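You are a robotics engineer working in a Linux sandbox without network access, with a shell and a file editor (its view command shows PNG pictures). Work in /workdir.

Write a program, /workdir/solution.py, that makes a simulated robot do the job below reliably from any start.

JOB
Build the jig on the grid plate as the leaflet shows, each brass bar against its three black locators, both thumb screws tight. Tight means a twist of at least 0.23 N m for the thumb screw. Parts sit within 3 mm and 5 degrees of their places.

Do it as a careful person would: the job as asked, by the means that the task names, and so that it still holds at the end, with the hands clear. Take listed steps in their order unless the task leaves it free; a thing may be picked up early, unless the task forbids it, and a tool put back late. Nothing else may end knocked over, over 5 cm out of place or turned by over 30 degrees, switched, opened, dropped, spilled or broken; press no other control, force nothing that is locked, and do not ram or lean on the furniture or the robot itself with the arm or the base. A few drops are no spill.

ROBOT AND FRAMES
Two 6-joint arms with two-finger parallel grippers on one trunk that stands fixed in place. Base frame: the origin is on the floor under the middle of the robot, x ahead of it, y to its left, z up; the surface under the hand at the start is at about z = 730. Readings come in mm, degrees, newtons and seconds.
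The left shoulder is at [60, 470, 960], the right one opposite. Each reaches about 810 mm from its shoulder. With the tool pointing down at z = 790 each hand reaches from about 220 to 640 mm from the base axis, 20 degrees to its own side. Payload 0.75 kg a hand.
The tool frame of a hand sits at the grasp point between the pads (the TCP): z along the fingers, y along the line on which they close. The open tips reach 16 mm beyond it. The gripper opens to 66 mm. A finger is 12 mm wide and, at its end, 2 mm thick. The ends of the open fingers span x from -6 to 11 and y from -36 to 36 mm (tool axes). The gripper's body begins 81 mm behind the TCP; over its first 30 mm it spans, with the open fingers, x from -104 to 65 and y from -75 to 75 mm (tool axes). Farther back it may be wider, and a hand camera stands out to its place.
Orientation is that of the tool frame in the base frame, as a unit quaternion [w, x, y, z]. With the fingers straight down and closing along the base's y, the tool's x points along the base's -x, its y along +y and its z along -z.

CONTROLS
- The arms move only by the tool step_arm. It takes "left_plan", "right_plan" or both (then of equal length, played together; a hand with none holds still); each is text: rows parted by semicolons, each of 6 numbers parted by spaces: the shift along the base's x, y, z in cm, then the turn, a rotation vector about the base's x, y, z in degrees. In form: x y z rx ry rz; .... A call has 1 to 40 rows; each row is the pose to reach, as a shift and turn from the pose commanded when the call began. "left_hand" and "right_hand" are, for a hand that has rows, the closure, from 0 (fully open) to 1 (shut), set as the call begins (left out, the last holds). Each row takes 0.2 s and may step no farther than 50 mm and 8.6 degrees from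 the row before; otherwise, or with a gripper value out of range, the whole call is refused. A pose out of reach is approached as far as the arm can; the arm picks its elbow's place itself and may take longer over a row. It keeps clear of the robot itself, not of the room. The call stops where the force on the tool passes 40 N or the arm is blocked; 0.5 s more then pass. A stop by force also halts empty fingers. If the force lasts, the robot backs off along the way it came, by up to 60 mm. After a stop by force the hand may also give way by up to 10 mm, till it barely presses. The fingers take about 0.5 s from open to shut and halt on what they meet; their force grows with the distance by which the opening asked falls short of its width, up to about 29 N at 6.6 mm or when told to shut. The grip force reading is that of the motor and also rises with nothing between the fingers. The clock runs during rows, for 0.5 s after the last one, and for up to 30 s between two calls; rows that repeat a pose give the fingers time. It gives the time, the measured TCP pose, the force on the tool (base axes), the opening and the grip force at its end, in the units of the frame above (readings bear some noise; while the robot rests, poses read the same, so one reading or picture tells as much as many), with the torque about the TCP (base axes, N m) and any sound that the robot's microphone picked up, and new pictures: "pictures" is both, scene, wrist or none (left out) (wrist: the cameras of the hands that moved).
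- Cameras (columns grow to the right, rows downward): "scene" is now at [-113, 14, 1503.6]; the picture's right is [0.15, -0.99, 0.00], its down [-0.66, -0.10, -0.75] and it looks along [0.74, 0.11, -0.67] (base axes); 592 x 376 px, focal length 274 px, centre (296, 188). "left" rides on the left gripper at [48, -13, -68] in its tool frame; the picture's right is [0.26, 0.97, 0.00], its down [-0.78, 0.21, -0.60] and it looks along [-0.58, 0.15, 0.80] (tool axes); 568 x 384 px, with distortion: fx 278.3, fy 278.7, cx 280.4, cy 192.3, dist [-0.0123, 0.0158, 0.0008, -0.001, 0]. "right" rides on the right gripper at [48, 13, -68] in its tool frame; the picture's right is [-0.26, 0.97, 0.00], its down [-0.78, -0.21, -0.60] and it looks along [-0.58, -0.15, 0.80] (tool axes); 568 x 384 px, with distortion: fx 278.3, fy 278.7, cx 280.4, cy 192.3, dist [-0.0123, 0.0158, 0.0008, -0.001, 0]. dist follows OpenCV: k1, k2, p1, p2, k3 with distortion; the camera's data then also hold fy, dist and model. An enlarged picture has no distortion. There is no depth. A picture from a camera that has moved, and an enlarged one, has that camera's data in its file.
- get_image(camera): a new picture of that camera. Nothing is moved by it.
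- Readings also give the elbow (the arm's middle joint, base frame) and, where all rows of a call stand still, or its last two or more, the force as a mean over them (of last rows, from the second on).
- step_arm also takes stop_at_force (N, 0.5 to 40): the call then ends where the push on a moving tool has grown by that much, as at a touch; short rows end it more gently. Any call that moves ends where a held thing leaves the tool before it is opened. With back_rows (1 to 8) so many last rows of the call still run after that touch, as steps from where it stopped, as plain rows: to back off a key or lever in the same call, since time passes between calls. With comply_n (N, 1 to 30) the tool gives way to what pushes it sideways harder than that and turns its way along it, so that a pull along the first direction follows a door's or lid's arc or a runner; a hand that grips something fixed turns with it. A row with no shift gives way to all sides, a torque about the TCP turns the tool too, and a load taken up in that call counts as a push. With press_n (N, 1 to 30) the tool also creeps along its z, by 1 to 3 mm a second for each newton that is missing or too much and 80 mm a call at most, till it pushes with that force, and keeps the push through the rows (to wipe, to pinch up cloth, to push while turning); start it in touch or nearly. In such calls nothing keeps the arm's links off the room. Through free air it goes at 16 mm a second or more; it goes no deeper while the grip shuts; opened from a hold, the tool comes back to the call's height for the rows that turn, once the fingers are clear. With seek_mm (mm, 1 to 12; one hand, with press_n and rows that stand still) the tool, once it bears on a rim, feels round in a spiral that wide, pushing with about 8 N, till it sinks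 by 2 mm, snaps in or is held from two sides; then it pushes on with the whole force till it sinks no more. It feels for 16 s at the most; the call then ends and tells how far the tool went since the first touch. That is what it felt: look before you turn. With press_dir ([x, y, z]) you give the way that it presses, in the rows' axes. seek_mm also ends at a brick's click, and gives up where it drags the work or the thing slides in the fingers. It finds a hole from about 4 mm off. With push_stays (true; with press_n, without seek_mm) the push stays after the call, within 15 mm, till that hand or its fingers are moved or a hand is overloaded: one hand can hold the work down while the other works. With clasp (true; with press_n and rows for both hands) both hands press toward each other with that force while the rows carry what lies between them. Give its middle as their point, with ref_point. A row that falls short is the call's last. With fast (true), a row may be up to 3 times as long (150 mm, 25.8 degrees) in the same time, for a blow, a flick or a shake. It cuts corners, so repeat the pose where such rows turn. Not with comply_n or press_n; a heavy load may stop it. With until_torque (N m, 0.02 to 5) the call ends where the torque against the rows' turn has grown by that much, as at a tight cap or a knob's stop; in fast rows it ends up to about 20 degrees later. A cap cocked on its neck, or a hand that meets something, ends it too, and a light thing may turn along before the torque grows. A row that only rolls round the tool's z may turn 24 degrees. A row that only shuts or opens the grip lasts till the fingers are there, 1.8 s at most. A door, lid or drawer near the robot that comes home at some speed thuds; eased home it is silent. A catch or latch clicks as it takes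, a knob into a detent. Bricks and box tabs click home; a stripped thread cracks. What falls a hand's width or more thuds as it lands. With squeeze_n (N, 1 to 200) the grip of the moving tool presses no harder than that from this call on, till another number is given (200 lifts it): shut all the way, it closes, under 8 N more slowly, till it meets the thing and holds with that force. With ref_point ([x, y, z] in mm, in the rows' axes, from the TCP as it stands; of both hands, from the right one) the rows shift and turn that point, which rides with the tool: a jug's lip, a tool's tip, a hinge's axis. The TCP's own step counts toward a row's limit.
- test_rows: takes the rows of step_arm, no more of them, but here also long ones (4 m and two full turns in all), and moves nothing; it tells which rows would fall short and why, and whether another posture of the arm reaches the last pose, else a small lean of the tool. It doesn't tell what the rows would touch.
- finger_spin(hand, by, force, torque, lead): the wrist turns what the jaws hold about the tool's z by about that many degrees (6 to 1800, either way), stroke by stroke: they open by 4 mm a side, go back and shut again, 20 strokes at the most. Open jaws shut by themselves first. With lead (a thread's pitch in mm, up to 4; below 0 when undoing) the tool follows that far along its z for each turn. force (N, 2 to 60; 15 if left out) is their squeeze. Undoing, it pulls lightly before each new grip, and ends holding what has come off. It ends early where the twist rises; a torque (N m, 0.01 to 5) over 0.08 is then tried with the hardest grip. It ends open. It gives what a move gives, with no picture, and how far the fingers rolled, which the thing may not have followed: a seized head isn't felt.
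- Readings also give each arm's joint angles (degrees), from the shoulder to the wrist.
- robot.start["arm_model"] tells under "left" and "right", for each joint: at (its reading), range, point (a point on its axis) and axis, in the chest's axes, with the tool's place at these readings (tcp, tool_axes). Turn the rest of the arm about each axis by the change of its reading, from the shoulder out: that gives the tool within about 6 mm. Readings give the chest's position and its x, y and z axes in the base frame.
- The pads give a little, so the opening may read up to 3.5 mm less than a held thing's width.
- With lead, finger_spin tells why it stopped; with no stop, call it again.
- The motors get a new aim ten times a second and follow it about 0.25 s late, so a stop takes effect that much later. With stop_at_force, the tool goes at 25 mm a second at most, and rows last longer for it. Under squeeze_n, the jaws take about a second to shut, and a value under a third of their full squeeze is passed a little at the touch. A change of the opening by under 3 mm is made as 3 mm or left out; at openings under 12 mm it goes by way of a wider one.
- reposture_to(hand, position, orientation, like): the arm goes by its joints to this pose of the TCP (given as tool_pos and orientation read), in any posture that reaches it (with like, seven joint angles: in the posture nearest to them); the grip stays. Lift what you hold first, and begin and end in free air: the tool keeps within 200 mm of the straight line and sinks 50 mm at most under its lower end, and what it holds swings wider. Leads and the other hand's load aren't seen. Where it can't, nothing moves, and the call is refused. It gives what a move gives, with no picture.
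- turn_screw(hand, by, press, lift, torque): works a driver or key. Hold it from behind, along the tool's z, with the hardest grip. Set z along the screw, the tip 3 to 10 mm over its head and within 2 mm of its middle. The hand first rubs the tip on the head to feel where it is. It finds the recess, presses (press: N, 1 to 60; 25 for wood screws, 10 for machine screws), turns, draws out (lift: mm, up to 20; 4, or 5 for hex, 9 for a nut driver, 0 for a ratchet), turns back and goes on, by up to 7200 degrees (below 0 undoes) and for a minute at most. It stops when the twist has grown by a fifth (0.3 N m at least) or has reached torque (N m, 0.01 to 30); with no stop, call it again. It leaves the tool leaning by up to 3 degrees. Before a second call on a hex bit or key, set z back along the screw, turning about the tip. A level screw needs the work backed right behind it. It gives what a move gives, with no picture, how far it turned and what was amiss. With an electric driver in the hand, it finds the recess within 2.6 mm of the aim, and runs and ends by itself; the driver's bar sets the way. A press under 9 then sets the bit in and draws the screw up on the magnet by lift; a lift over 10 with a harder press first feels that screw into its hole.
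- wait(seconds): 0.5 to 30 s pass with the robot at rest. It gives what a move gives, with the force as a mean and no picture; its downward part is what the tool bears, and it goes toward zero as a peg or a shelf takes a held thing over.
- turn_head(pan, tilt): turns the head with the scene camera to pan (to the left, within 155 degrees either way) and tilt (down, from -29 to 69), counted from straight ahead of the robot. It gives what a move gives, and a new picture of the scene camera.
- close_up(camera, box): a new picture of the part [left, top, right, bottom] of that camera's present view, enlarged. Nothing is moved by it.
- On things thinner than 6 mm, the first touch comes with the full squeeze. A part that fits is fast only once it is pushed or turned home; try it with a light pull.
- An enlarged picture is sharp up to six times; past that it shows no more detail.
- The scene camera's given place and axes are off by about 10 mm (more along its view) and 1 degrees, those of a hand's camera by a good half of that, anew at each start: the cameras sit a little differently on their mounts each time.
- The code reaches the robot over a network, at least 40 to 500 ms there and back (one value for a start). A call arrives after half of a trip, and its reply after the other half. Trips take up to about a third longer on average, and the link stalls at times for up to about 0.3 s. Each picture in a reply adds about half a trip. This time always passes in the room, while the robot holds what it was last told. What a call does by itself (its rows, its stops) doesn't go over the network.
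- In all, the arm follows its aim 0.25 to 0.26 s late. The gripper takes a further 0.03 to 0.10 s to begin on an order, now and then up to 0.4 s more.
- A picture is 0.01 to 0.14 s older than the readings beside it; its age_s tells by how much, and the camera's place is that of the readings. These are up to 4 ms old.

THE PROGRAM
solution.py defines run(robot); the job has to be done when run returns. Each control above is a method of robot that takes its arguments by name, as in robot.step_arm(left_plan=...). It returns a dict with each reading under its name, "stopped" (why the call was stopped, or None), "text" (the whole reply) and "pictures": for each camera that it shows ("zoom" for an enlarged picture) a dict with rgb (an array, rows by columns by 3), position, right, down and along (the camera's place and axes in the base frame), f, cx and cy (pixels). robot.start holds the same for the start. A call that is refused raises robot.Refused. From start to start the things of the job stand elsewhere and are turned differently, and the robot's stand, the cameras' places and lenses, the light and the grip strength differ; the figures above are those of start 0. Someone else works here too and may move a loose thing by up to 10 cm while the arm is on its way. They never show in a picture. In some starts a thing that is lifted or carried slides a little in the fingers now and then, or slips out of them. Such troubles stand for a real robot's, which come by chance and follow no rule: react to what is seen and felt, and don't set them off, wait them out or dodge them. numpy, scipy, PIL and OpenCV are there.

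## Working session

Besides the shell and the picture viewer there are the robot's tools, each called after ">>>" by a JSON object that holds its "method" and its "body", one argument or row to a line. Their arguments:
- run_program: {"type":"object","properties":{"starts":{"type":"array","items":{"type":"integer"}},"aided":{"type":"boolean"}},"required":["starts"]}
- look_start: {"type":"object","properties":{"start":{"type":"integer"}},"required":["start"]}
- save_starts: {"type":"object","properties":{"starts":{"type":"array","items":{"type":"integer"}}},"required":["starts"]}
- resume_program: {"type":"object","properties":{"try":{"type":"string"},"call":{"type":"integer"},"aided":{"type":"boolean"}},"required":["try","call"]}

Start 0 reads:
clock: 0.0
left_tool_pos: [275.6, 88.3, 1062.2]
left_orientation: [-0.006, 0.002, 1.0, 0.01]
left_contact_force: [0.1, -0.8, -0.3]
left_ft_torque: [0.02, -0.01, -0.02]
left_gripper_width: 65.9
left_gripper_force: 0.0
left_joint angles: [60.5, 17.1, 0.0, 66.7, 0.1, 97.6, 60.3]
left_elbow: [131.9, 344.0, 1228.9]
right_tool_pos: [426.2, -235.3, 984.1]
right_orientation: [-0.009, -0.002, 1.0, -0.006]
right_contact_force: [0.2, 0.0, -0.3]
right_ft_torque: [-0.03, -0.02, -0.04]
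right_gripper_width: 65.9
right_gripper_force: 0.1
right_joint angles: [32.7, 16.6, 0.0, 82.3, 0.0, 82.3, 32.5]
right_elbow: [180.0, -393.0, 1230.1]
chest position: [0.2, -0.2, 959.9]
chest axes: [[1.0, -0.0004, 0.0], [0.0004, 1.0, 0.0], [0.0, 0.0, 1.0]]
head pan, tilt: [8.5, 41.8]
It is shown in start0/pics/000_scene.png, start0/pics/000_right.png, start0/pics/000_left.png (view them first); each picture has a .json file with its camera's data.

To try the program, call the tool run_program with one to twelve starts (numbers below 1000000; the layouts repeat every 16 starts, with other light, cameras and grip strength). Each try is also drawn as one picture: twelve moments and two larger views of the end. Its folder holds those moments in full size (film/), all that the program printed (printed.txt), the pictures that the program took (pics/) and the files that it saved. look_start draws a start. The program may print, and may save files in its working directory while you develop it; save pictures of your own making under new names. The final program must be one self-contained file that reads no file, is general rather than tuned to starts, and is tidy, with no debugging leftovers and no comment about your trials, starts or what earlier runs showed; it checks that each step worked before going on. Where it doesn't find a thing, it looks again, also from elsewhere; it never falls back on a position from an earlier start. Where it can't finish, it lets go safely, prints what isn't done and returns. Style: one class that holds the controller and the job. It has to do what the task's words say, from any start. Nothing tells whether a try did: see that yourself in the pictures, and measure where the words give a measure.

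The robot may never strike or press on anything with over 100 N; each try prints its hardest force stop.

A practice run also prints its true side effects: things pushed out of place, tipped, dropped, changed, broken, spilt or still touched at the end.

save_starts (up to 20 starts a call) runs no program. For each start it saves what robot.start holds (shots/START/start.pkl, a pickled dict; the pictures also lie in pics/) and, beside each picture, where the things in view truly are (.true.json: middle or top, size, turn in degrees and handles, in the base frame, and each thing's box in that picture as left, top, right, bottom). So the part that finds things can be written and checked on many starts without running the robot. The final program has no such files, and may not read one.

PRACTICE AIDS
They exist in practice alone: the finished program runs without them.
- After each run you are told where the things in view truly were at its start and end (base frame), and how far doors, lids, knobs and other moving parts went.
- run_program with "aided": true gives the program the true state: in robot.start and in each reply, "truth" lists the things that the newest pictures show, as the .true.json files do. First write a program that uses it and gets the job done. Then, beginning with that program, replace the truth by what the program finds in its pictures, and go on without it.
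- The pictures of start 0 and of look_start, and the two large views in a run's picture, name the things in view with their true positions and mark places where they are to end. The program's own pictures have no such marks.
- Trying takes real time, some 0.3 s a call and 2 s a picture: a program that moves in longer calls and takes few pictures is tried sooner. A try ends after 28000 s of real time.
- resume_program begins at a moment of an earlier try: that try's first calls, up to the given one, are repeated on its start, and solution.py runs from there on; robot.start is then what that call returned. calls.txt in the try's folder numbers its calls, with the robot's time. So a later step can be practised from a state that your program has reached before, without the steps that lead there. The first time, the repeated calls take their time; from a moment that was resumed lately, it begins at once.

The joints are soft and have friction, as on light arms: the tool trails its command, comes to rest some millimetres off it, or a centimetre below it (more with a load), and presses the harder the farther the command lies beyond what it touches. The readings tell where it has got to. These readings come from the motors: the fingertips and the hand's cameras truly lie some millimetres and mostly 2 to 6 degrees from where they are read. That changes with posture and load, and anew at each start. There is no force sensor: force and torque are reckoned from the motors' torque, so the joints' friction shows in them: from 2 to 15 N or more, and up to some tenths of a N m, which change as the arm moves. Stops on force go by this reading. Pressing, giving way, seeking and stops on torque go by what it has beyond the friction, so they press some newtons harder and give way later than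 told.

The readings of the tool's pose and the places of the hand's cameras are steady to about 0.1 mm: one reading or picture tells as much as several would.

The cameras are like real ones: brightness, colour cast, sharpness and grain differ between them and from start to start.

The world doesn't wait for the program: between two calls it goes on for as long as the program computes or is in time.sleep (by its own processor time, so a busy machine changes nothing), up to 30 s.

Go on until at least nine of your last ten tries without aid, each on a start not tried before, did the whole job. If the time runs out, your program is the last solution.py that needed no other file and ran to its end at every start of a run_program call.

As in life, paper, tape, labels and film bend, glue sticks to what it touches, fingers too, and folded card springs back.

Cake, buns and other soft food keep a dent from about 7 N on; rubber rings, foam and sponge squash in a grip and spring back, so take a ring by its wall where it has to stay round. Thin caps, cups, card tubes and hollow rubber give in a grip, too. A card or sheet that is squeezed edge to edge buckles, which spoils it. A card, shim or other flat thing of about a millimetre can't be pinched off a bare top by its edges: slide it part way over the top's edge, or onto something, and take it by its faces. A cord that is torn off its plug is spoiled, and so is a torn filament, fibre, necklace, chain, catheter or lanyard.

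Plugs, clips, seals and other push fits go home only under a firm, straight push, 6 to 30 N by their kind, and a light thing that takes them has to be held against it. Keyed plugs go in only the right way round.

```bash
cd /workdir; ls -laR . | head -60; cat start0/pics/*.json; nproc; free -g; python3 -c "import cv2, numpy, scipy; print(cv2.__version__, numpy.__version__, scipy.__version__)"; pip list 2>/dev/null
```

```text
.:
total 16
drwxr-xr-x  4 agent agent 4096 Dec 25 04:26 .
drwxr-xr-x 22 root  root  4096 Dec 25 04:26 ..
drwxr-xr-x  2 agent agent 4096 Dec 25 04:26 pics
drwxr-xr-x  3 agent agent 4096 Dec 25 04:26 start0

./pics:
total 8
drwxr-xr-x 2 agent agent 4096 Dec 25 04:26 .
drwxr-xr-x 4 agent agent 4096 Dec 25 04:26 ..

./start0:
total 12
drwxr-xr-x 3 agent agent 4096 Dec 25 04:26 .
drwxr-xr-x 4 agent agent 4096 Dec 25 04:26 ..
drwxr-xr-x 2 agent agent 4096 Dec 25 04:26 pics

./start0/pics:
total 856
drwxr-xr-x 2 agent agent   4096 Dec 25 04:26 .
drwxr-xr-x 3 agent agent   4096 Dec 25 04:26 ..
-rw-r--r-- 1 agent agent    273 Jan  1  1970 000_left.json
-rw-r--r-- 1 agent agent 251832 Jan  1  1970 000_left.png
-rw-r--r-- 1 agent agent    275 Jan  1  1970 000_right.json
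-rw-r--r-- 1 agent agent 294341 Jan  1  1970 000_right.png
-rw-r--r-- 1 agent agent    196 Jan  1  1970 000_scene.json
-rw-r--r-- 1 agent agent 303936 Jan  1  1970 000_scene.png
{"position": [228.3, 75.2, 1129.8], "right": [-0.2525, 0.9674, 0.0223], "down": [0.7839, 0.1909, 0.5909], "along": [0.5672, 0.1667, -0.8064], "f": 278.3, "cx": 280.4, "cy": 192.3, "fy": 278.7, "dist": [-0.0123, 0.0158, 0.0008, -0.001, 0], "model": "radial", "age_s": 0.116}{"position": [379.2, -221.6, 1053.0], "right": [0.252, 0.9676, -0.017], "down": [0.7869, -0.1946, 0.5855], "along": [0.5633, -0.1609, -0.8105], "f": 278.3, "cx": 280.4, "cy": 192.3, "fy": 278.7, "dist": [-0.0123, 0.0158, 0.0008, -0.001, 0], "model": "radial", "age_s": 0.117}{"position": [-113.0, 14.0, 1503.6], "right": [0.1466, -0.9892, 0.0], "down": [-0.6595, -0.0977, -0.7453], "along": [0.7373, 0.1092, -0.6667], "f": 273.7, "cx": 296.0, "cy": 188.0, "age_s": 0.132}2
               total        used        free      shared  buff/cache   available
Mem:               3           0           3           0           0           3
Swap:              0           0           0
4.12.0 2.3.5 1.16.1
```

View /workdir/start0/pics/000_scene.png

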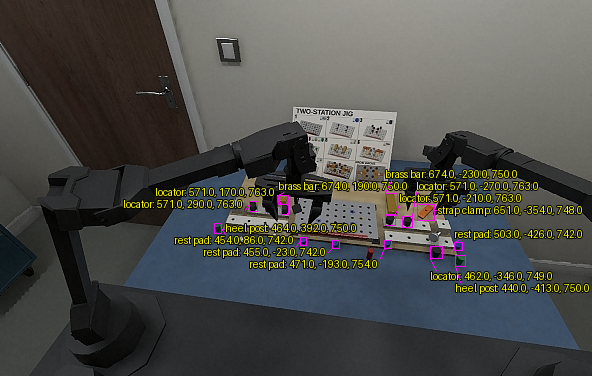

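View /workdir/start0/pics/000_right.png

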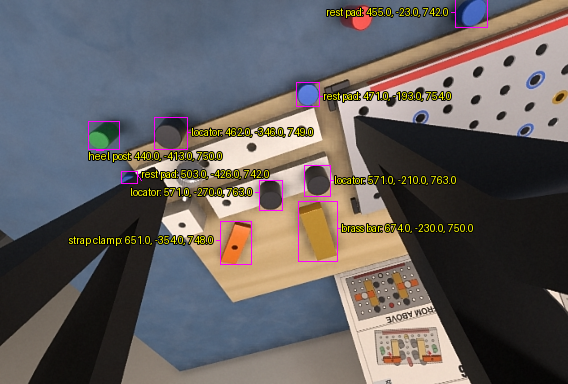

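View /workdir/start0/pics/000_left.png

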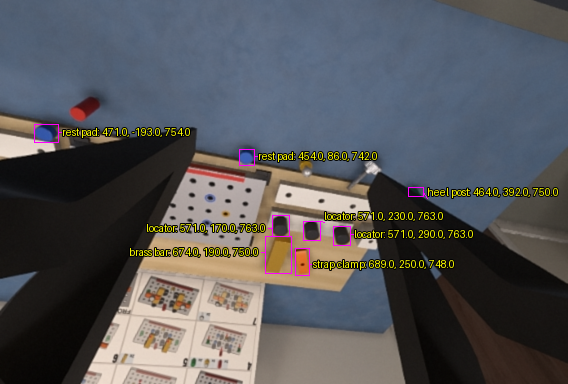

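>>> {"method": "save_starts", "body": {
  "starts": [0,1,2,3,4,5,6,7,8,9,10,11,12,13,14,15]
}}

```text
shots/0: start.pkl, pics/000_scene.true.json, pics/000_right.true.json, pics/000_left.true.json
shots/1: start.pkl, pics/000_scene.true.json, pics/000_right.true.json, pics/000_left.true.json
shots/2: start.pkl, pics/000_scene.true.json, pics/000_right.true.json, pics/000_left.true.json
shots/3: start.pkl, pics/000_scene.true.json, pics/000_right.true.json, pics/000_left.true.json
shots/4: start.pkl, pics/000_scene.true.json, pics/000_right.true.json, pics/000_left.true.json
shots/5: start.pkl, pics/000_scene.true.json, pics/000_right.true.json, pics/000_left.true.json
shots/6: start.pkl, pics/000_scene.true.json, pics/000_right.true.json, pics/000_left.true.json
shots/7: start.pkl, pics/000_scene.true.json, pics/000_right.true.json, pics/000_left.true.json
shots/8: start.pkl, pics/000_scene.true.json, pics/000_right.true.json, pics/000_left.true.json
shots/9: start.pkl, pics/000_scene.true.json, pics/000_right.true.json, pics/000_left.true.json
shots/10: start.pkl, pics/000_scene.true.json, pics/000_right.true.json, pics/000_left.true.json
shots/11: start.pkl, pics/000_scene.true.json, pics/000_right.true.json, pics/000_left.true.json
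shots/12: start.pkl, pics/000_scene.true.json, pics/000_right.true.json, pics/000_left.true.json
shots/13: start.pkl, pics/000_scene.true.json, pics/000_right.true.json, pics/000_left.true.json
shots/14: start.pkl, pics/000_scene.true.json, pics/000_right.true.json, pics/000_left.true.json
shots/15: start.pkl, pics/000_scene.true.json, pics/000_right.true.json, pics/000_left.true.json
```

>>> {"method": "look_start", "body": {
  "start": 1
}}

```text
clock: 0.0
left_tool_pos: [359.4, 213.2, 1047.6]
left_orientation: [-0.009, 0.001, 1.0, 0.007]
left_contact_force: [-0.7, -1.0, 0.1]
left_ft_torque: [-0.02, -0.02, 0.0]
left_gripper_width: 66.0
left_gripper_force: 0.1
left_joint angles: [40.6, 7.7, 0.0, 82.7, 0.1, 90.9, 40.4]
left_elbow: [135.0, 404.8, 1249.0]
right_tool_pos: [282.5, -57.6, 1050.5]
right_orientation: [-0.006, -0.004, 1.0, -0.009]
right_contact_force: [0.0, 0.2, -0.8]
right_ft_torque: [0.03, 0.0, 0.0]
right_gripper_width: 66.0
right_gripper_force: 0.1
right_joint angles: [61.6, 23.8, 0.0, 58.6, 0.1, 98.9, 61.1]
right_elbow: [143.2, -315.9, 1210.2]
chest position: [0.1, 0.0, 960.0]
chest axes: [[1.0, 0.0, 0.0], [0.0, 1.0, 0.0], [0.0, 0.0, 1.0]]
head pan, tilt: [-11.4, 55.7]
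pictures: runs/002_start1/pics/000_scene.png, runs/002_start1/pics/000_right.png, runs/002_start1/pics/000_left.png
```

```bash
cd /workdir; ls -R shots/0 runs; python3 -c "
import pickle,json
s=pickle.load(open('shots/0/start.pkl','rb'))
for k,v in s.items():
    if k=='pictures':
        for c,p in v.items(): print(c,{a:(b if a!='rgb' else b.shape) for a,b in p.items()})
    else: print(k,':',v)
"; cat shots/0/pics/000_scene.true.json
```

```text
runs:
002_start1

runs/002_start1:
pics

runs/002_start1/pics:
000_left.json
000_left.png
000_right.json
000_right.png
000_scene.json
000_scene.png

shots/0:
pics
start.pkl

shots/0/pics:
000_left.json
000_left.png
000_left.true.json
000_right.json
000_right.png
000_right.true.json
000_scene.json
000_scene.png
000_scene.true.json
stopped : None
text : clock: 0.0
left_tool_pos: [275.6, 88.3, 1062.2]
left_orientation: [-0.006, 0.002, 1.0, 0.01]
left_contact_force: [0.1, -0.8, -0.3]
left_ft_torque: [0.02, -0.01, -0.02]
left_gripper_width: 65.9
left_gripper_force: 0.0
left_joint angles: [60.5, 17.1, 0.0, 66.7, 0.1, 97.6, 60.3]
left_elbow: [131.9, 344.0, 1228.9]
right_tool_pos: [426.2, -235.3, 984.1]
right_orientation: [-0.009, -0.002, 1.0, -0.006]
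right_contact_force: [0.2, 0.0, -0.3]
right_ft_torque: [-0.03, -0.02, -0.04]
right_gripper_width: 65.9
right_gripper_force: 0.1
right_joint angles: [32.7, 16.6, 0.0, 82.3, 0.0, 82.3, 32.5]
right_elbow: [180.0, -393.0, 1230.1]
chest position: [0.2, -0.2, 959.9]
chest axes: [[1.0, -0.0004, 0.0], [0.0004, 1.0, 0.0], [0.0, 0.0, 1.0]]
head pan, tilt: [8.5, 41.8]
clock : 0.0
left_tool_pos : [275.6, 88.3, 1062.2]
left_orientation : [-0.006, 0.002, 1.0, 0.01]
left_contact_force : [0.1, -0.8, -0.3]
left_ft_torque : [0.02, -0.01, -0.02]
left_gripper_width : 65.9
left_gripper_force : 0.0
left_joint angles : [60.5, 17.1, 0.0, 66.7, 0.1, 97.6, 60.3]
left_elbow : [131.9, 344.0, 1228.9]
right_tool_pos : [426.2, -235.3, 984.1]
right_orientation : [-0.009, -0.002, 1.0, -0.006]
right_contact_force : [0.2, 0.0, -0.3]
right_ft_torque : [-0.03, -0.02, -0.04]
right_gripper_width : 65.9
right_gripper_force : 0.1
right_joint angles : [32.7, 16.6, 0.0, 82.3, 0.0, 82.3, 32.5]
right_elbow : [180.0, -393.0, 1230.1]
chest position : [0.2, -0.2, 959.9]
chest axes : [[1.0, -0.0004, 0.0], [0.0004, 1.0, 0.0], [0.0, 0.0, 1.0]]
head pan, tilt : [8.5, 41.8]
scene {'position': array([-113. ,   14. , 1503.6]), 'right': array([ 0.1466, -0.9892,  0.    ]), 'down': array([-0.6595, -0.0977, -0.7453]), 'along': array([ 0.7373,  0.1092, -0.6667]), 'f': 273.7, 'cx': 296.0, 'cy': 188.0, 'age_s': 0.132, 'rgb': (376, 592, 3)}
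right {'position': array([ 379.2, -221.6, 1053. ]), 'right': array([ 0.252 ,  0.9676, -0.017 ]), 'down': array([ 0.7869, -0.1946,  0.5855]), 'along': array([ 0.5633, -0.1609, -0.8105]), 'f': 278.3, 'cx': 280.4, 'cy': 192.3, 'fy': 278.7, 'dist': array([-0.0123,  0.0158,  0.0008, -0.001 ,  0.    ]), 'model': 'radial', 'age_s': 0.117, 'rgb': (384, 568, 3)}
left {'position': array([ 228.3,   75.2, 1129.8]), 'right': array([-0.2525,  0.9674,  0.0223]), 'down': array([0.7839, 0.1909, 0.5909]), 'along': array([ 0.5672,  0.1667, -0.8064]), 'f': 278.3, 'cx': 280.4, 'cy': 192.3, 'fy': 278.7, 'dist': array([-0.0123,  0.0158,  0.0008, -0.001 ,  0.    ]), 'model': 'radial', 'age_s': 0.116, 'rgb': (384, 568, 3)}
arm_model : {'left': {'at': [60.52, 17.09, 0.0, 66.65, 0.07, 97.64, 60.26], 'range': [[-175.0, 175.0], [-104.0, 70.0], [0.0, 0.0], [2.0, 178.0], [-175.0, 175.0], [-105.0, 126.0], [-175.0, 175.0]], 'point': [[60.0, 470.0, -48.0], [60.0, 470.0, 0.0], [60.0, 470.0, 0.0], [131.4, 343.7, 269.2], [229.2, 170.6, 291.0], [278.1, 84.1, 301.9], [276.8, 86.2, 197.2]], 'axis': [[0.0, 0.0, -1.0], [0.8706, 0.4921, 0.0], [0.0, 0.0, 0.0], [0.8706, 0.4921, 0.0], [-0.4891, 0.8654, -0.1089], [0.8706, 0.492, -0.0011], [0.0129, -0.0205, 0.9997]], 'slides': [False, False, False, False, False, False, False], 'tcp': [275.6, 88.2, 102.2], 'tool_axes': [[-0.9999, 0.0039, 0.0122], [0.0041, 0.9998, 0.0205], [-0.0121, 0.0205, -0.9997]]}, 'right': {'at': [32.7, 16.63, 0.0, 82.29, -0.05, 82.31, 32.46], 'range': [[-175.0, 175.0], [-104.0, 70.0], [0.0, 0.0], [2.0, 178.0], [-175.0, 175.0], [-105.0, 126.0], [-175.0, 175.0]], 'point': [[60.0, -470.0, -48.1], [60.0, -470.0, 0.0], [60.0, -470.0, 0.0], [180.3, -392.8, 270.4], [346.5, -286.1, 239.4], [429.7, -232.7, 223.9], [427.8, -234.0, 119.2]], 'axis': [[0.0, 0.0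, 1.0], [-0.5402, 0.8415, 0.0], [0.0, 0.0, 0.0], [-0.5402, 0.8415, 0.0], [0.8314, 0.5337, -0.155], [-0.5403, 0.8415, -0.0008], [-0.0177, -0.0123, -0.9998]], 'slides': [False, False, False, False, False, False, False], 'tcp': [426.2, -235.2, 24.2], 'tool_axes': [[-0.9999, -0.0033, 0.0169], [-0.0035, 0.9999, -0.0123], [-0.0169, -0.0123, -0.9998]]}}
{"time_s": 0.0, "things": [{"name": "rest pad", "centre": [455.0, -23.0, 742.0], "size": [22.0, 22.0, 24.0], "yaw": -11.0, "tilt": 0, "foot_top_z": [730.0, 754.0], "box": [332, 240, 339, 248]}, {"name": "rest pad", "centre": [454.0, 86.0, 742.0], "size": [22.0, 22.0, 24.0], "yaw": -10.0, "tilt": 0, "foot_top_z": [730.0, 754.0], "box": [300, 237, 306, 245]}, {"name": "locator", "centre": [571.0, 170.0, 763.0], "size": [28.0, 28.0, 38.0], "yaw": -90.0, "tilt": 0, "foot_top_z": [744.0, 782.0], "box": [281, 204, 288, 214]}, {"name": "locator", "centre": [571.0, 230.0, 763.0], "size": [28.0, 28.0, 38.0], "yaw": -90.0, "tilt": 0, "foot_top_z": [744.0, 782.0]}, {"name": "locator", "centre": [571.0, 290.0, 763.0], "size": [28.0, 28.0, 38.0], "yaw": -90.0, "tilt": 0, "foot_top_z": [744.0, 782.0], "box": [249, 201, 257, 211]}, {"name": "heel post", "centre": [464.0, 392.0, 750.0], "size": [20.0, 20.0, 40.0], "yaw": -38.0, "tilt": 0, "foot_top_z": [730.0, 770.0], "box": [214, 223, 221, 233]}, {"name": "brass bar", "centre": [674.0, 190.0, 750.0], "size": [32.0, 100.0, 16.0], "yaw": -90.0, "tilt": 0, "foot_top_z": [742.0, 758.0], "box": [278, 195, 288, 204]}, {"name": "strap clamp", "centre": [689.0, 250.0, 748.0], "size": [80.0, 24.0, 12.0], "yaw": 22.0, "tilt": 0, "foot_top_z": [742.0, 754.0]}, {"name": "rest pad", "centre": [503.0, -426.0, 742.0], "size": [22.0, 22.0, 24.0], "yaw": -165.0, "tilt": 0, "foot_top_z": [730.0, 754.0], "box":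 [454, 242, 462, 250]}, {"name": "rest pad", "centre": [471.0, -193.0, 754.0], "size": [22.0, 22.0, 24.0], "yaw": -78.0, "tilt": 0, "foot_top_z": [742.0, 766.0], "box": [384, 240, 391, 248]}, {"name": "locator", "centre": [571.0, -210.0, 763.0], "size": [28.0, 28.0, 38.0], "yaw": -90.0, "tilt": 0, "foot_top_z": [744.0, 782.0], "box": [385, 214, 395, 225]}, {"name": "locator", "centre": [571.0, -270.0, 763.0], "size": [28.0, 28.0, 38.0], "yaw": -90.0, "tilt": 0, "foot_top_z": [744.0, 782.0], "box": [402, 216, 412, 227]}, {"name": "locator", "centre": [462.0, -346.0, 749.0], "size": [28.0, 28.0, 38.0], "yaw": -46.0, "tilt": 0, "foot_top_z": [730.0, 768.0], "box": [430, 246, 442, 258]}, {"name": "heel post", "centre": [440.0, -413.0, 750.0], "size": [20.0, 20.0, 40.0], "yaw": -176.0, "tilt": 0, "foot_top_z": [730.0, 770.0], "box": [455, 255, 465, 266]}, {"name": "brass bar", "centre": [674.0, -230.0, 750.0], "size": [32.0, 100.0, 16.0], "yaw": -90.0, "tilt": 0, "foot_top_z": [742.0, 758.0], "box": [385, 193, 397, 215]}, {"name": "strap clamp", "centre": [651.0, -354.0, 748.0], "size": [80.0, 24.0, 12.0], "yaw": 140.0, "tilt": 0, "foot_top_z": [742.0, 754.0], "box": [417, 204, 434, 220]}]}
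```

View /workdir/runs/002_start1/pics/000_scene.png

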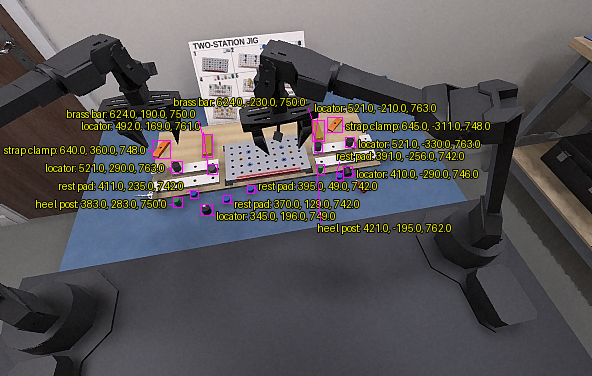

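View /workdir/runs/002_start1/pics/000_right.png

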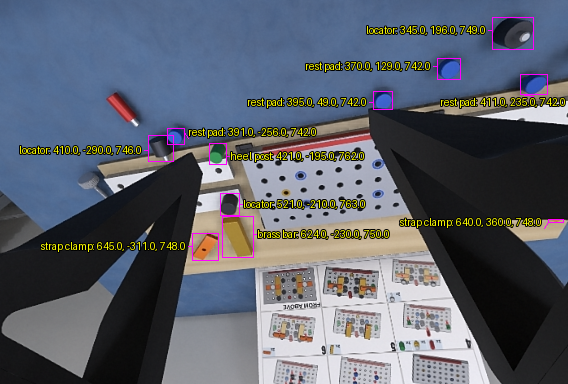

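```bash
cd /workdir; python3 -c "
import json,glob
for s in range(16):
    seen={}
    for c in ['scene','left','right']:
        d=json.load(open(f'shots/{s}/pics/000_{c}.true.json'))
        for t in d['things']:
            seen[(t['name'],tuple(t['centre']))]=t
    print('START',s)
    for k in sorted(seen):
        t=seen[k]
        print('  ',{a:b for a,b in t.items() if a!='box'})
" | sed "s/'//g; s/\.0//g" | cut -c1-150 | head -150
```

```text
START 0
   {name: brass bar, centre: [674, -230, 750], size: [32, 100, 16], yaw: -90, tilt: 0, foot_top_z: [742, 758]}
   {name: brass bar, centre: [674, 190, 750], size: [32, 100, 16], yaw: -90, tilt: 0, foot_top_z: [742, 758]}
   {name: heel post, centre: [440, -413, 750], size: [20, 20, 40], yaw: -176, tilt: 0, foot_top_z: [730, 770]}
   {name: heel post, centre: [464, 392, 750], size: [20, 20, 40], yaw: -38, tilt: 0, foot_top_z: [730, 770]}
   {name: locator, centre: [462, -346, 749], size: [28, 28, 38], yaw: -46, tilt: 0, foot_top_z: [730, 768]}
   {name: locator, centre: [571, -270, 763], size: [28, 28, 38], yaw: -90, tilt: 0, foot_top_z: [744, 782]}
   {name: locator, centre: [571, -210, 763], size: [28, 28, 38], yaw: -90, tilt: 0, foot_top_z: [744, 782]}
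   {name: locator, centre: [571, 170, 763], size: [28, 28, 38], yaw: -90, tilt: 0, foot_top_z: [744, 782]}
   {name: locator, centre: [571, 230, 763], size: [28, 28, 38], yaw: -90, tilt: 0, foot_top_z: [744, 782]}
   {name: locator, centre: [571, 290, 763], size: [28, 28, 38], yaw: -90, tilt: 0, foot_top_z: [744, 782]}
   {name: rest pad, centre: [454, 86, 742], size: [22, 22, 24], yaw: -10, tilt: 0, foot_top_z: [730, 754]}
   {name: rest pad, centre: [455, -23, 742], size: [22, 22, 24], yaw: -11, tilt: 0, foot_top_z: [730, 754]}
   {name: rest pad, centre: [471, -193, 754], size: [22, 22, 24], yaw: -78, tilt: 0, foot_top_z: [742, 766]}
   {name: rest pad, centre: [503, -426, 742], size: [22, 22, 24], yaw: -165, tilt: 0, foot_top_z: [730, 754]}
   {name: strap clamp, centre: [651, -354, 748], size: [80, 24, 12], yaw: 140, tilt: 0, foot_top_z: [742, 754]}
   {name: strap clamp, centre: [689, 250, 748], size: [80, 24, 12], yaw: 22, tilt: 0, foot_top_z: [742, 754]}
START 1
   {name: brass bar, centre: [624, -230, 750], size: [32, 100, 16], yaw: -90, tilt: 0, foot_top_z: [742, 758]}
   {name: brass bar, centre: [624, 190, 750], size: [32, 100, 16], yaw: -90, tilt: 0, foot_top_z: [742, 758]}
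   {name: heel post, centre: [383, 283, 750], size: [20, 20, 40], yaw: 10, tilt: 0, foot_top_z: [730, 770]}
   {name: heel post, centre: [421, -195, 762], size: [20, 20, 40], yaw: 61, tilt: 0, foot_top_z: [742, 782]}
   {name: locator, centre: [345, 196, 749], size: [28, 28, 38], yaw: -7, tilt: 180, foot_top_z: [730, 768]}
   {name: locator, centre: [410, -290, 746], size: [28, 28, 38], yaw: 91, tilt: 96, foot_top_z: [727, 764]}
   {name: locator, centre: [492, 169, 761], size: [28, 28, 38], yaw: 92, tilt: 14, foot_top_z: [739, 783]}
   {name: locator, centre: [521, -330, 763], size: [28, 28, 38], yaw: -90, tilt: 0, foot_top_z: [744, 782]}
   {name: locator, centre: [521, -210, 763], size: [28, 28, 38], yaw: -90, tilt: 0, foot_top_z: [744, 782]}
   {name: locator, centre: [521, 290, 763], size: [28, 28, 38], yaw: -90, tilt: 0, foot_top_z: [744, 782]}
   {name: rest pad, centre: [370, 129, 742], size: [22, 22, 24], yaw: -98, tilt: 0, foot_top_z: [730, 754]}
   {name: rest pad, centre: [391, -256, 742], size: [22, 22, 24], yaw: -175, tilt: 0, foot_top_z: [730, 754]}
   {name: rest pad, centre: [395, 49, 742], size: [22, 22, 24], yaw: 19, tilt: 0, foot_top_z: [730, 754]}
   {name: rest pad, centre: [411, 235, 742], size: [22, 22, 24], yaw: 76, tilt: 0, foot_top_z: [730, 754]}
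   {name: strap clamp, centre: [640, 360, 748], size: [80, 24, 12], yaw: -26, tilt: 0, foot_top_z: [742, 754]}
   {name: strap clamp, centre: [645, -311, 748], size: [80, 24, 12], yaw: -44, tilt: 0, foot_top_z: [742, 754]}
START 2
   {name: brass bar, centre: [607, -239, 750], size: [32, 100, 16], yaw: -136, tilt: 0, foot_top_z: [742, 758]}
   {name: brass bar, centre: [651, 147, 750], size: [32, 100, 16], yaw: 14, tilt: 0, foot_top_z: [742, 758]}
   {name: heel post, centre: [387, -179, 750], size: [20, 20, 40], yaw: -148, tilt: 0, foot_top_z: [730, 770]}
   {name: heel post, centre: [408, 224, 744], size: [20, 20, 40], yaw: 96, tilt: 103, foot_top_z: [728, 760]}
   {name: locator, centre: [374, -354, 744], size: [28, 28, 38], yaw: -90, tilt: 90, foot_top_z: [728, 760]}
   {name: locator, centre: [401, -239, 749], size: [28, 28, 38], yaw: 16, tilt: 0, foot_top_z: [730, 768]}
   {name: locator, centre: [488, 221, 761], size: [28, 28, 38], yaw: 142, tilt: 14, foot_top_z: [738, 784]}
   {name: locator, centre: [521, -270, 763], size: [28, 28, 38], yaw: -90, tilt: 0, foot_top_z: [744, 782]}
   {name: locator, centre: [521, 170, 763], size: [28, 28, 38], yaw: -90, tilt: 0, foot_top_z: [744, 782]}
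   {name: locator, centre: [521, 290, 763], size: [28, 28, 38], yaw: -90, tilt: 0, foot_top_z: [744, 782]}
   {name: rest pad, centre: [365, -117, 742], size: [22, 22, 24], yaw: 87, tilt: 0, foot_top_z: [730, 754]}
   {name: rest pad, centre: [370, -78, 742], size: [22, 22, 24], yaw: 94, tilt: 0, foot_top_z: [730, 754]}
   {name: rest pad, centre: [391, 245, 742], size: [22, 22, 24], yaw: -28, tilt: 0, foot_top_z: [730, 754]}
   {name: rest pad, centre: [396, 361, 742], size: [22, 22, 24], yaw: 73, tilt: 0, foot_top_z: [730, 754]}
   {name: strap clamp, centre: [589, -396, 748], size: [80, 24, 12], yaw: 59, tilt: 0, foot_top_z: [742, 754]}
   {name: strap clamp, centre: [687, 336, 748], size: [80, 24, 12], yaw: -137, tilt: 0, foot_top_z: [742, 754]}
START 3
   {name: brass bar, centre: [624, -230, 750], size: [32, 100, 16], yaw: -90, tilt: 0, foot_top_z: [742, 758]}
   {name: brass bar, centre: [624, 190, 750], size: [32, 100, 16], yaw: -90, tilt: 0, foot_top_z: [742, 758]}
   {name: heel post, centre: [388, -385, 750], size: [20, 20, 40], yaw: 30, tilt: 0, foot_top_z: [730, 770]}
   {name: heel post, centre: [400, 144, 750], size: [20, 20, 40], yaw: -30, tilt: 0, foot_top_z: [730, 770]}
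   {name: locator, centre: [375, -223, 744], size: [28, 28, 38], yaw: -99, tilt: 90, foot_top_z: [728, 760]}
   {name: locator, centre: [403, 253, 749], size: [28, 28, 38], yaw: 9, tilt: 0, foot_top_z: [730, 768]}
   {name: locator, centre: [488, 311, 761], size: [28, 28, 38], yaw: 167, tilt: 16, foot_top_z: [738, 784]}
   {name: locator, centre: [521, -330, 763], size: [28, 28, 38], yaw: -90, tilt: 0, foot_top_z: [744, 782]}
   {name: locator, centre: [521, -270, 763], size: [28, 28, 38], yaw: -90, tilt: 0, foot_top_z: [744, 782]}
   {name: locator, centre: [521, 170, 763], size: [28, 28, 38], yaw: -90, tilt: 0, foot_top_z: [744, 782]}
   {name: rest pad, centre: [360, 44, 742], size: [22, 22, 24], yaw: -10, tilt: 0, foot_top_z: [730, 754]}
   {name: rest pad, centre: [395, 197, 742], size: [22, 22, 24], yaw: 92, tilt: 0, foot_top_z: [730, 754]}
   {name: rest pad, centre: [408, -82, 742], size: [22, 22, 24], yaw: 80, tilt: 0, foot_top_z: [730, 754]}
   {name: rest pad, centre: [428, -359, 754], size: [22, 22, 24], yaw: -71, tilt: 0, foot_top_z: [742, 766]}
   {name: strap clamp, centre: [633, 300, 748], size: [80, 24, 12], yaw: -129, tilt: 0, foot_top_z: [742, 754]}
   {name: strap clamp, centre: [677, -304, 748], size: [80, 24, 12], yaw: 66, tilt: 0, foot_top_z: [742, 754]}
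START 4
   {name: brass bar, centre: [624, -230, 750], size: [32, 100, 16], yaw: -90, tilt: 0, foot_top_z: [742, 758]}
   {name: brass bar, centre: [624, 190, 750], size: [32, 100, 16], yaw: -90, tilt: 0, foot_top_z: [742, 758]}
   {name: heel post, centre: [367, 120, 750], size: [20, 20, 40], yaw: 125, tilt: 0, foot_top_z: [730, 770]}
   {name: heel post, centre: [388, -362, 750], size: [20, 20, 40], yaw: 25, tilt: 0, foot_top_z: [730, 770]}
   {name: locator, centre: [413, 162, 749], size: [28, 28, 38], yaw: 120, tilt: 0, foot_top_z: [730, 768]}
   {name: locator, centre: [414, 307, 749], size: [28, 28, 38], yaw: 28, tilt: 0, foot_top_z: [730, 768]}
   {name: locator, centre: [425, -201, 761], size: [28, 28, 38], yaw: -40, tilt: 0, foot_top_z: [742, 780]}
   {name: locator, centre: [488, 223, 761], size: [28, 28, 38], yaw: -62, tilt: 15, foot_top_z: [738, 784]}
   {name: locator, centre: [492, -345, 761], size: [28, 28, 38], yaw: 9, tilt: 15, foot_top_z: [738, 784]}
   {name: locator, centre: [521, -270, 763], size: [28, 28, 38], yaw: -90, tilt: 0, foot_top_z: [744, 782]}
   {name: rest pad, centre: [365, -66, 742], size: [22, 22, 24], yaw: -170, tilt: 0, foot_top_z: [730, 754]}
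   {name: rest pad, centre: [396, -312, 742], size: [22, 22, 24], yaw: -143, tilt: 0, foot_top_z: [730, 754]}
   {name: rest pad, centre: [403, 353, 742], size: [22, 22, 24], yaw: -98, tilt: 0, foot_top_z: [730, 754]}
   {name: rest pad, centre: [412, 223, 742], size: [22, 22, 24], yaw: -60, tilt: 0, foot_top_z: [730, 754]}
   {name: strap clamp, centre: [634, -341, 748], size: [80, 24, 12], yaw: 50, tilt: 0, foot_top_z: [742, 754]}
   {name: strap clamp, centre: [648, 392, 741], size: [80, 24, 12], yaw: 0, tilt: 31, foot_top_z: [730, 753]}
START 5
   {name: brass bar, centre: [624, -230, 750], size: [32, 100, 16], yaw: -90, tilt: 0, foot_top_z: [742, 758]}
   {name: brass bar, centre: [624, 190, 750], size: [32, 100, 16], yaw: -90, tilt: 0, foot_top_z: [742, 758]}
   {name: heel post, centre: [375, -184, 750], size: [20, 20, 40], yaw: 169, tilt: 0, foot_top_z: [730, 770]}
   {name: heel post, centre: [394, 284, 750], size: [20, 20, 40], yaw: 91, tilt: 0, foot_top_z: [730, 770]}
   {name: locator, centre: [403, -249, 749], size: [28, 28, 38], yaw: -106, tilt: 0, foot_top_z: [730, 768]}
   {name: locator, centre: [489, 230, 763], size: [28, 28, 38], yaw: 127, tilt: 0, foot_top_z: [744, 782]}
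   {name: locator, centre: [521, -330, 763], size: [28, 28, 38], yaw: -90, tilt: 0, foot_top_z: [744, 782]}
   {name: locator, centre: [521, -210, 763], size: [28, 28, 38], yaw: -90, tilt: 0, foot_top_z: [744, 782]}
   {name: locator, centre: [521, 170, 763], size: [28, 28, 38], yaw: -90, tilt: 0, foot_top_z: [744, 782]}
   {name: locator, centre: [521, 290, 763], size: [28, 28, 38], yaw: -90, tilt: 0, foot_top_z: [744, 782]}
   {name: rest pad, centre: [384, 54, 742], size: [22, 22, 24], yaw: 177, tilt: 0, foot_top_z: [730, 754]}
   {name: rest pad, centre: [388, -373, 742], size: [22, 22, 24], yaw: -60, tilt: 0, foot_top_z: [730, 754]}
   {name: rest pad, centre: [459, 170, 756], size: [22, 22, 24], yaw: -90, tilt: 0, foot_top_z: [744, 768]}
   {name: rest pad, centre: [479, -428, 742], size: [22, 22, 24], yaw: -86, tilt: 0, foot_top_z: [730, 754]}
   {name: strap clamp, centre: [656, 299, 748], size: [80, 24, 12], yaw: -108, tilt: 0, foot_top_z: [742, 754]}
   {name: strap clamp, centre: [681, -320, 748], size: [80, 24, 12], yaw: 31, tilt: 0, foot_top_z: [742, 754]}
START 6
   {name: brass bar, centre: [602, 189, 750], size: [32, 100, 16], yaw: -124, tilt: 0, foot_top_z: [742, 758]}
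   {name: brass bar, centre: [624, -230, 750], size: [32, 100, 16], yaw: -90, tilt: 0, foot_top_z: [742, 758]}
   {name: heel post, centre: [369, -343, 750], size: [20, 20, 40], yaw: 82, tilt: 0, foot_top_z: [730, 770]}
   {name: heel post, centre: [459, 170, 764], size: [20, 20, 40], yaw: -127, tilt: 0, foot_top_z: [744, 784]}
   {name: locator, centre: [376, -283, 744], size: [28, 28, 38], yaw: -77, tilt: 90, foot_top_z: [728, 760]}
   {name: locator, centre: [521, -270, 763], size: [28, 28, 38], yaw: -90, tilt: 0, foot_top_z: [744, 782]}
   {name: locator, centre: [521, -210, 763], size: [28, 28, 38], yaw: -90, tilt: 0, foot_top_z: [744, 782]}
   {name: locator, centre: [521, 170, 763], size: [28, 28, 38], yaw: -90, tilt: 0, foot_top_z: [744, 782]}
   {name: locator, centre: [521, 230, 763], size: [28, 28, 38], yaw: -90, tilt: 0, foot_top_z: [744, 782]}
   {name: locator, centre: [521, 290, 763], size: [28, 28, 38], yaw: -90, tilt: 0, foot_top_z: [744, 782]}
   {name: rest pad, centre: [338, 312, 741], size: [22, 22, 24], yaw: -107, tilt: 90, foot_top_z: [728, 753]}
   {name: rest pad, centre: [375, -55, 742], size: [22, 22, 24], yaw: -171, tilt: 0, foot_top_z: [730, 754]}
   {name: rest pad, centre: [393, 44, 742], size: [22, 22, 24], yaw: 139, tilt: 0, foot_top_z: [730, 754]}
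   {name: rest pad, centre: [400, -172, 742], size: [22, 22, 24], yaw: -112, tilt: 0, foot_top_z: [730, 754]}
   {name: strap clamp, centre: [609, -359, 748], size: [80, 24, 12], yaw: -90, tilt: 0, foot_top_z: [742, 754]}
   {name: strap clamp, centre: [683, 267, 748], size: [80, 24, 12], yaw: -96, tilt: 0, foot_top_z: [742, 754]}
START 7
   {name: brass bar, centre: [674, -180, 750], size: [32, 100, 16], yaw: -90, tilt: 0, foot_top_z: [742, 758]}
   {name: brass bar, centre: [674, 240, 750], size: [32, 100, 16], yaw: -90, tilt: 0, foot_top_z: [742, 758]}
   {name: heel post, centre: [418, 42, 750], size: [20, 20, 40], yaw: -48, tilt: 0, foot_top_z: [730, 770]}
   {name: heel post, centre: [530, -380, 750], size: [20, 20, 40], yaw: 103, tilt: 0, foot_top_z: [730, 770]}
   {name: locator, centre: [453, 274, 749], size: [28, 28, 38], yaw: 32, tilt: 0, foot_top_z: [730, 768]}
   {name: locator, centre: [460, -338, 746], size: [28, 28, 38], yaw: -91, tilt: 96, foot_top_z: [727, 764]}
   {name: locator, centre: [461, -179, 749], size: [28, 28, 38], yaw: 120, tilt: 0, foot_top_z: [730, 768]}
   {name: locator, centre: [571, -220, 763], size: [28, 28, 38], yaw: -90, tilt: 0, foot_top_z: [744, 782]}
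   {name: locator, centre: [571, 220, 763], size: [28, 28, 38], yaw: -90, tilt: 0, foot_top_z: [744, 782]}
   {name: locator, centre: [571, 340, 763], size: [28, 28, 38], yaw: -90, tilt: 0, foot_top_z: [744, 782]}
   {name: rest pad, centre: [418, -359, 742], size: [22, 22, 24], yaw: 21, tilt: 0, foot_top_z: [730, 754]}
   {name: rest pad, centre: [449, -16, 742], size: [22, 22, 24], yaw: 91, tilt: 0, foot_top_z: [730, 754]}
   {name: rest pad, centre: [452, 344, 742], size: [22, 22, 24], yaw: 66, tilt: 0, foot_top_z: [730, 754]}
   {name: rest pad, centre: [474, 441, 742], size: [22, 22, 24], yaw: 144, tilt: 0, foot_top_z: [730, 754]}
   {name: strap clamp, centre: [735, -275, 748], size: [80, 24, 12], yaw: 114, tilt: 0, foot_top_z: [742, 754]}
   {name: strap clamp, centre: [763, 309, 748], size: [80, 24, 12], yaw: -17, tilt: 0, foot_top_z: [742, 754]}
START 8
   {name: brass bar, centre: [609, 182, 750], size: [32, 100, 16], yaw: -82, tilt: 0, foot_top_z: [742, 758]}
   {name: brass bar, centre: [653, -158, 750], size: [32, 100, 16], yaw: -175, tilt: 0, foot_top_z: [742, 758]}
   {name: heel post, centre: [398, 230, 750], size: [20, 20, 40], yaw: 52, tilt: 0, foot_top_z: [730, 770]}
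   {name: heel post, centre: [409, -393, 744], size: [20, 20, 40], yaw: 49, tilt: 103, foot_top_z: [728, 761]}
   {name: locator, centre: [404, 314, 749], size: [28, 28, 38], yaw: 130, tilt: 0, foot_top_z: [730, 768]}
   {name: locator, centre: [489, 168, 763], size: [28, 28, 38], yaw: 157, tilt: 0, foot_top_z: [744, 782]}
   {name: locator, centre: [521, -330, 763], size: [28, 28, 38], yaw: -90, tilt: 0, foot_top_z: [744, 782]}
   {name: locator, centre: [521, -270, 763], size: [28, 28, 38], yaw: -90, tilt: 0, foot_top_z: [744, 782]}
   {name: locator, centre: [521, -210, 763], size: [28, 28, 38], yaw: -90, tilt: 0, foot_top_z: [744, 782]}
   {name: locator, centre: [521, 230, 763], size: [28, 28, 38], yaw: -90, tilt: 0, foot_top_z: [744, 782]}
   {name: rest pad, centre: [366, -89, 742], size: [22, 22, 24], yaw: 24, tilt: 0, foot_top_z: [730, 754]}
   {name: rest pad, centre: [368, 158, 742], size: [22, 22, 24], yaw: 117, tilt: 0, foot_top_z: [730, 754]}
   {name: rest pad, centre: [378, -414, 742], size: [22, 22, 24], yaw: 17, tilt: 0, foot_top_z: [730, 754]}
```

```bash
cd /workdir; cat > solution.py <<'EOF'
import numpy as np
def run(robot):
    print([a for a in dir(robot) if not a.startswith('_')])
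    print(robot.start.get('truth'))
    r = robot.step_arm(left_plan="0 4 0 0 0 0;0 8 0 0 0 0;0 12 0 0 0 0;0 16 0 0 0 0;0 20 0 0 0 0;0 24 0 0 0 0;0 28 0 0 0 0;0 32 0 0 0 0; 0 36 0 0 0 0",
      right_plan="0 -2 0 0 0 0;0 -4 0 0 0 0;0 -6 0 0 0 0;0 -8 0 0 0 0;0 -10 0 0 0 0;0 -12 0 0 0 0;0 -14 0 0 0 0;0 -16 0 0 0 0; 0 -18 0 0 0 0")
    print(r['text'])
    r = robot.turn_head(pan=0, tilt=45)
    print(r['text'])
    r = robot.close_up(camera='scene', box=[240,80,360,180])
    print(r['text'])
    print({k:v for k,v in r['pictures']['zoom'].items() if k!='rgb'}, r['pictures']['zoom']['rgb'].shape)
    r = robot.close_up(camera='scene', box=[150,150,300,280])
    r = robot.close_up(camera='scene', box=[300,150,450,280])
    r = robot.close_up(camera='scene', box=[250,170,350,240])
    print(r.get('truth'))
EOF
```

```text
(no output)
```

>>> {"method": "run_program", "body": {
  "starts": [0],
  "aided": true
}}

```text
start 0: the program ran to its end; ended at 4 s after 6 calls; force stops 0; side effects: none; picture: runs/003_start0/film.png
truly, at the start (base frame, mm): rest pad middle [455.0, -23.0, 742.0], turned -11.0 degrees; rest pad middle [454.0, 86.0, 742.0], turned -10.0 degrees; locator middle [571.0, 170.0, 763.0], turned -90.0 degrees; locator middle [571.0, 230.0, 763.0], turned -90.0 degrees; locator middle [571.0, 290.0, 763.0], turned -90.0 degrees; heel post middle [464.0, 392.0, 750.0], turned -38.0 degrees; brass bar middle [674.0, 190.0, 750.0], turned -90.0 degrees; strap clamp middle [689.0, 250.0, 748.0], turned 22.0 degrees; rest pad middle [503.0, -426.0, 742.0], turned -165.0 degrees; rest pad middle [471.0, -193.0, 754.0], turned -78.0 degrees; locator middle [571.0, -210.0, 763.0], turned -90.0 degrees; locator middle [571.0,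 -270.0, 763.0], turned -90.0 degrees; locator middle [462.0, -346.0, 749.0], turned -46.0 degrees; heel post middle [440.0, -413.0, 750.0], turned -176.0 degrees; brass bar middle [674.0, -230.0, 750.0], turned -90.0 degrees; strap clamp middle [651.0, -354.0, 748.0], turned 140.0 degrees
truly, at the end (base frame, mm): rest pad middle [455.0, -23.0, 742.0], turned -11.0 degrees; rest pad middle [454.0, 86.0, 742.0], turned -10.0 degrees; locator middle [571.0, 170.0, 763.0], turned -90.0 degrees; locator middle [571.0, 230.0, 763.0], turned -90.0 degrees; locator middle [571.0, 290.0, 763.0], turned -90.0 degrees; heel post middle [464.0, 392.0, 750.0], turned -38.0 degrees; brass bar middle [674.0, 190.0, 750.0], turned -90.0 degrees; strap clamp middle [689.0, 250.0, 748.0], turned 22.0 degrees; rest pad middle [503.0, -426.0, 742.0], turned -165.0 degrees; rest pad middle [471.0, -193.0, 754.0], turned -78.0 degrees; locator middle [571.0, -210.0, 763.0], turned -90.0 degrees; locator middle [571.0, -270.0, 763.0], turned -90.0 degrees; locator middle [462.0, -346.0, 749.0], turned -46.0 degrees; heel post middle [440.0, -413.0, 750.0], turned -176.0 degrees; brass bar middle [674.0, -230.0, 750.0], turned -90.0 degrees; strap clamp middle [651.0, -354.0, 748.0], turned 140.0 degrees
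ition': array([-1.1500e+02, -1.0000e-01,  1.4983e+03]), 'right': array([-6.e-04, -1.e+00,  0.e+00]), 'down': array([-7.078e-01,  4.000e-04, -7.065e-01]), 'along': array([ 7.065e-01, -4.000e-04, -7.078e-01]), 'f': 1029.0, 'cx': 281.0, 'cy': 406.1, 'age_s': 0.107} (376, 592, 3)
[{'name': 'rest pad', 'centre': [455.0, -23.0, 742.0], 'size': [22.0, 22.0, 24.0], 'yaw': -11.0, 'tilt': 0, 'foot_top_z': [730.0, 754.0]}, {'name': 'rest pad', 'centre': [454.0, 86.0, 742.0], 'size': [22.0, 22.0, 24.0], 'yaw': -10.0, 'tilt': 0, 'foot_top_z': [730.0, 754.0]}, {'name': 'locator', 'centre': [571.0, 170.0, 763.0], 'size': [28.0, 28.0, 38.0], 'yaw': -90.0, 'tilt': 0, 'foot_top_z': [744.0, 782.0]}, {'name': 'locator', 'centre': [571.0, 230.0, 763.0], 'size': [28.0, 28.0, 38.0], 'yaw': -90.0, 'tilt': 0, 'foot_top_z': [744.0, 782.0]}, {'name': 'locator', 'centre': [571.0, 290.0, 763.0], 'size': [28.0, 28.0, 38.0], 'yaw': -90.0, 'tilt': 0, 'foot_top_z': [744.0, 782.0]}, {'name': 'heel post', 'centre': [464.0, 392.0, 750.0], 'size': [20.0, 20.0, 40.0], 'yaw': -38.0, 'tilt': 0, 'foot_top_z': [730.0, 770.0]}, {'name': 'brass bar', 'centre': [674.0, 190.0, 750.0], 'size': [32.0, 100.0, 16.0], 'yaw': -90.0, 'tilt': 0, 'foot_top_z': [742.0, 758.0]}, {'name': 'strap clamp', 'centre': [689.0, 250.0, 748.0], 'size': [80.0, 24.0, 12.0], 'yaw': 22.0, 'tilt': 0, 'foot_top_z': [742.0, 754.0]}, {'name': 'rest pad', 'centre': [503.0, -426.0, 742.0], 'size': [22.0, 22.0, 24.0], 'yaw': -165.0, 'tilt': 0, 'foot_top_z': [730.0, 754.0]}, {'name': 'rest pad', 'centre': [471.0, -193.0, 754.0], 'size': [22.0, 22.0, 24.0], 'yaw': -78.0, 'tilt': 0, 'foot_top_z': [742.0, 766.0]}, {'name': 'locator', 'centre': [571.0, -210.0, 763.0], 'size': [28.0, 28.0, 38.0], 'yaw': -90.0, 'tilt': 0, 'foot_top_z': [744.0, 782.0]}, {'name':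 'locator', 'centre': [571.0, -270.0, 763.0], 'size': [28.0, 28.0, 38.0], 'yaw': -90.0, 'tilt': 0, 'foot_top_z': [744.0, 782.0]}, {'name': 'locator', 'centre': [462.0, -346.0, 749.0], 'size': [28.0, 28.0, 38.0], 'yaw': -46.0, 'tilt': 0, 'foot_top_z': [730.0, 768.0]}, {'name': 'heel post', 'centre': [440.0, -413.0, 750.0], 'size': [20.0, 20.0, 40.0], 'yaw': -176.0, 'tilt': 0, 'foot_top_z': [730.0, 770.0]}, {'name': 'brass bar', 'centre': [674.0, -230.0, 750.0], 'size': [32.0, 100.0, 16.0], 'yaw': -90.0, 'tilt': 0, 'foot_top_z': [742.0, 758.0]}, {'name': 'strap clamp', 'centre': [651.0, -354.0, 748.0], 'size': [80.0, 24.0, 12.0], 'yaw': 140.0, 'tilt': 0, 'foot_top_z': [742.0, 754.0]}]
```

```bash
cd /workdir; ls -R runs/003_start0; cat runs/003_start0/calls.txt; cut -c1-400 runs/003_start0/printed.txt | head -80
```

```text
runs/003_start0:
calls.txt
film
film.png
pics
printed.txt
solution.py

runs/003_start0/film:
00_0s.png
01_0s.png
02_0s.png
03_4s.png
04_4s.png
05_4s.png
06_4s.png
07_4s.png
08_4s.png
09_4s.png
10_4s.png
11_4s.png

runs/003_start0/pics:
000_left.json
000_left.png
000_right.json
000_right.png
000_scene.json
000_scene.png
002_scene.json
002_scene.png
003_zoom.json
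003_zoom.png
004_zoom.json
004_zoom.png
005_zoom.json
005_zoom.png
006_zoom.json
006_zoom.png
1 2.4 s step_arm
2 3.6 s turn_head
3 3.7 s close_up
4 3.8 s close_up
5 4.0 s close_up
6 4.1 s close_up
['Refused', 'start']
[{'name': 'rest pad', 'centre': [455.0, -23.0, 742.0], 'size': [22.0, 22.0, 24.0], 'yaw': -11.0, 'tilt': 0, 'foot_top_z': [730.0, 754.0]}, {'name': 'rest pad', 'centre': [454.0, 86.0, 742.0], 'size': [22.0, 22.0, 24.0], 'yaw': -10.0, 'tilt': 0, 'foot_top_z': [730.0, 754.0]}, {'name': 'locator', 'centre': [571.0, 170.0, 763.0], 'size': [28.0, 28.0, 38.0], 'yaw': -90.0, 'tilt': 0, 'foot_top_z': [744
clock: 2.4
left_tool_pos: [277.0, 446.5, 1067.3]
left_orientation: [-0.005, 0.001, 1.0, -0.001]
left_contact_force: [6.4, -1.5, 4.1]
left_ft_torque: [-0.01, -0.11, 0.11]
left_gripper_width: 65.9
left_gripper_force: 0.1
left_joint angles: [6.0, -26.2, 0.0, 114.0, 0.2, 92.9, 5.9]
left_elbow: [-19.0, 478.1, 1255.0]
right_tool_pos: [427.3, -412.4, 984.1]
right_orientation: [-0.014, 0.0, 1.0, -0.003]
right_contact_force: [10.3, 2.0, 1.7]
right_ft_torque: [0.03, 0.08, -0.13]
right_gripper_width: 65.9
right_gripper_force: 0.0
right_joint angles: [8.9, 5.1, 0.0, 98.4, 0.0, 78.3, 8.9]
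right_elbow: [145.1, -457.1, 1254.1]
left joints allow a turn about the tool's z of: [180.0, -170.0]
right joints allow a turn about the tool's z of: [160.0, -180.0]
chest position: [0.2, -0.2, 959.9]
chest axes: [[1.0, 0.0, 0.0], [0.0, 1.0, 0.0], [0.0, 0.0, 1.0]]
head pan, tilt: [8.5, 41.8]
clock: 3.6
left_tool_pos: [276.8, 446.8, 1067.1]
left_orientation: [-0.006, 0.002, 1.0, -0.001]
left_contact_force: [6.7, -2.5, 3.8]
left_ft_torque: [0.02, -0.11, 0.12]
left_gripper_width: 65.9
left_gripper_force: 0.0
left_joint angles: [6.0, -26.2, 0.0, 114.0, 0.2, 92.9, 5.7]
left_elbow: [-19.0, 478.1, 1255.0]
right_tool_pos: [426.5, -412.5, 983.5]
right_orientation: [-0.015, -0.001, 1.0, -0.003]
right_contact_force: [9.5, 2.2, 1.6]
right_ft_torque: [-0.02, 0.13, -0.08]
right_gripper_width: 65.9
right_gripper_force: 0.1
right_joint angles: [8.9, 5.0, 0.0, 98.6, 0.0, 78.2, 8.8]
right_elbow: [143.9, -457.1, 1254.0]
chest position: [0.2, -0.2, 959.9]
chest axes: [[1.0, 0.0, 0.0], [0.0, 1.0, 0.0], [0.0, 0.0, 1.0]]
head pan, tilt: [0.0, 45.1]
3.76 times; it has an f, cx and cy of its own
{'position': array([-1.1500e+02, -1.0000e-01,  1.4983e+03]), 'right': array([-6.e-04, -1.e+00,  0.e+00]), 'down': array([-7.078e-01,  4.000e-04, -7.065e-01]), 'along': array([ 7.065e-01, -4.000e-04, -7.078e-01]), 'f': 1029.0, 'cx': 281.0, 'cy': 406.1, 'age_s': 0.107} (376, 592, 3)
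[{'name': 'rest pad', 'centre': [455.0, -23.0, 742.0], 'size': [22.0, 22.0, 24.0], 'yaw': -11.0, 'tilt': 0, 'foot_top_z': [730.0, 754.0]}, {'name': 'rest pad', 'centre': [454.0, 86.0, 742.0], 'size': [22.0, 22.0, 24.0], 'yaw': -10.0, 'tilt': 0, 'foot_top_z': [730.0, 754.0]}, {'name': 'locator', 'centre': [571.0, 170.0, 763.0], 'size': [28.0, 28.0, 38.0], 'yaw': -90.0, 'tilt': 0, 'foot_top_z': [744
```

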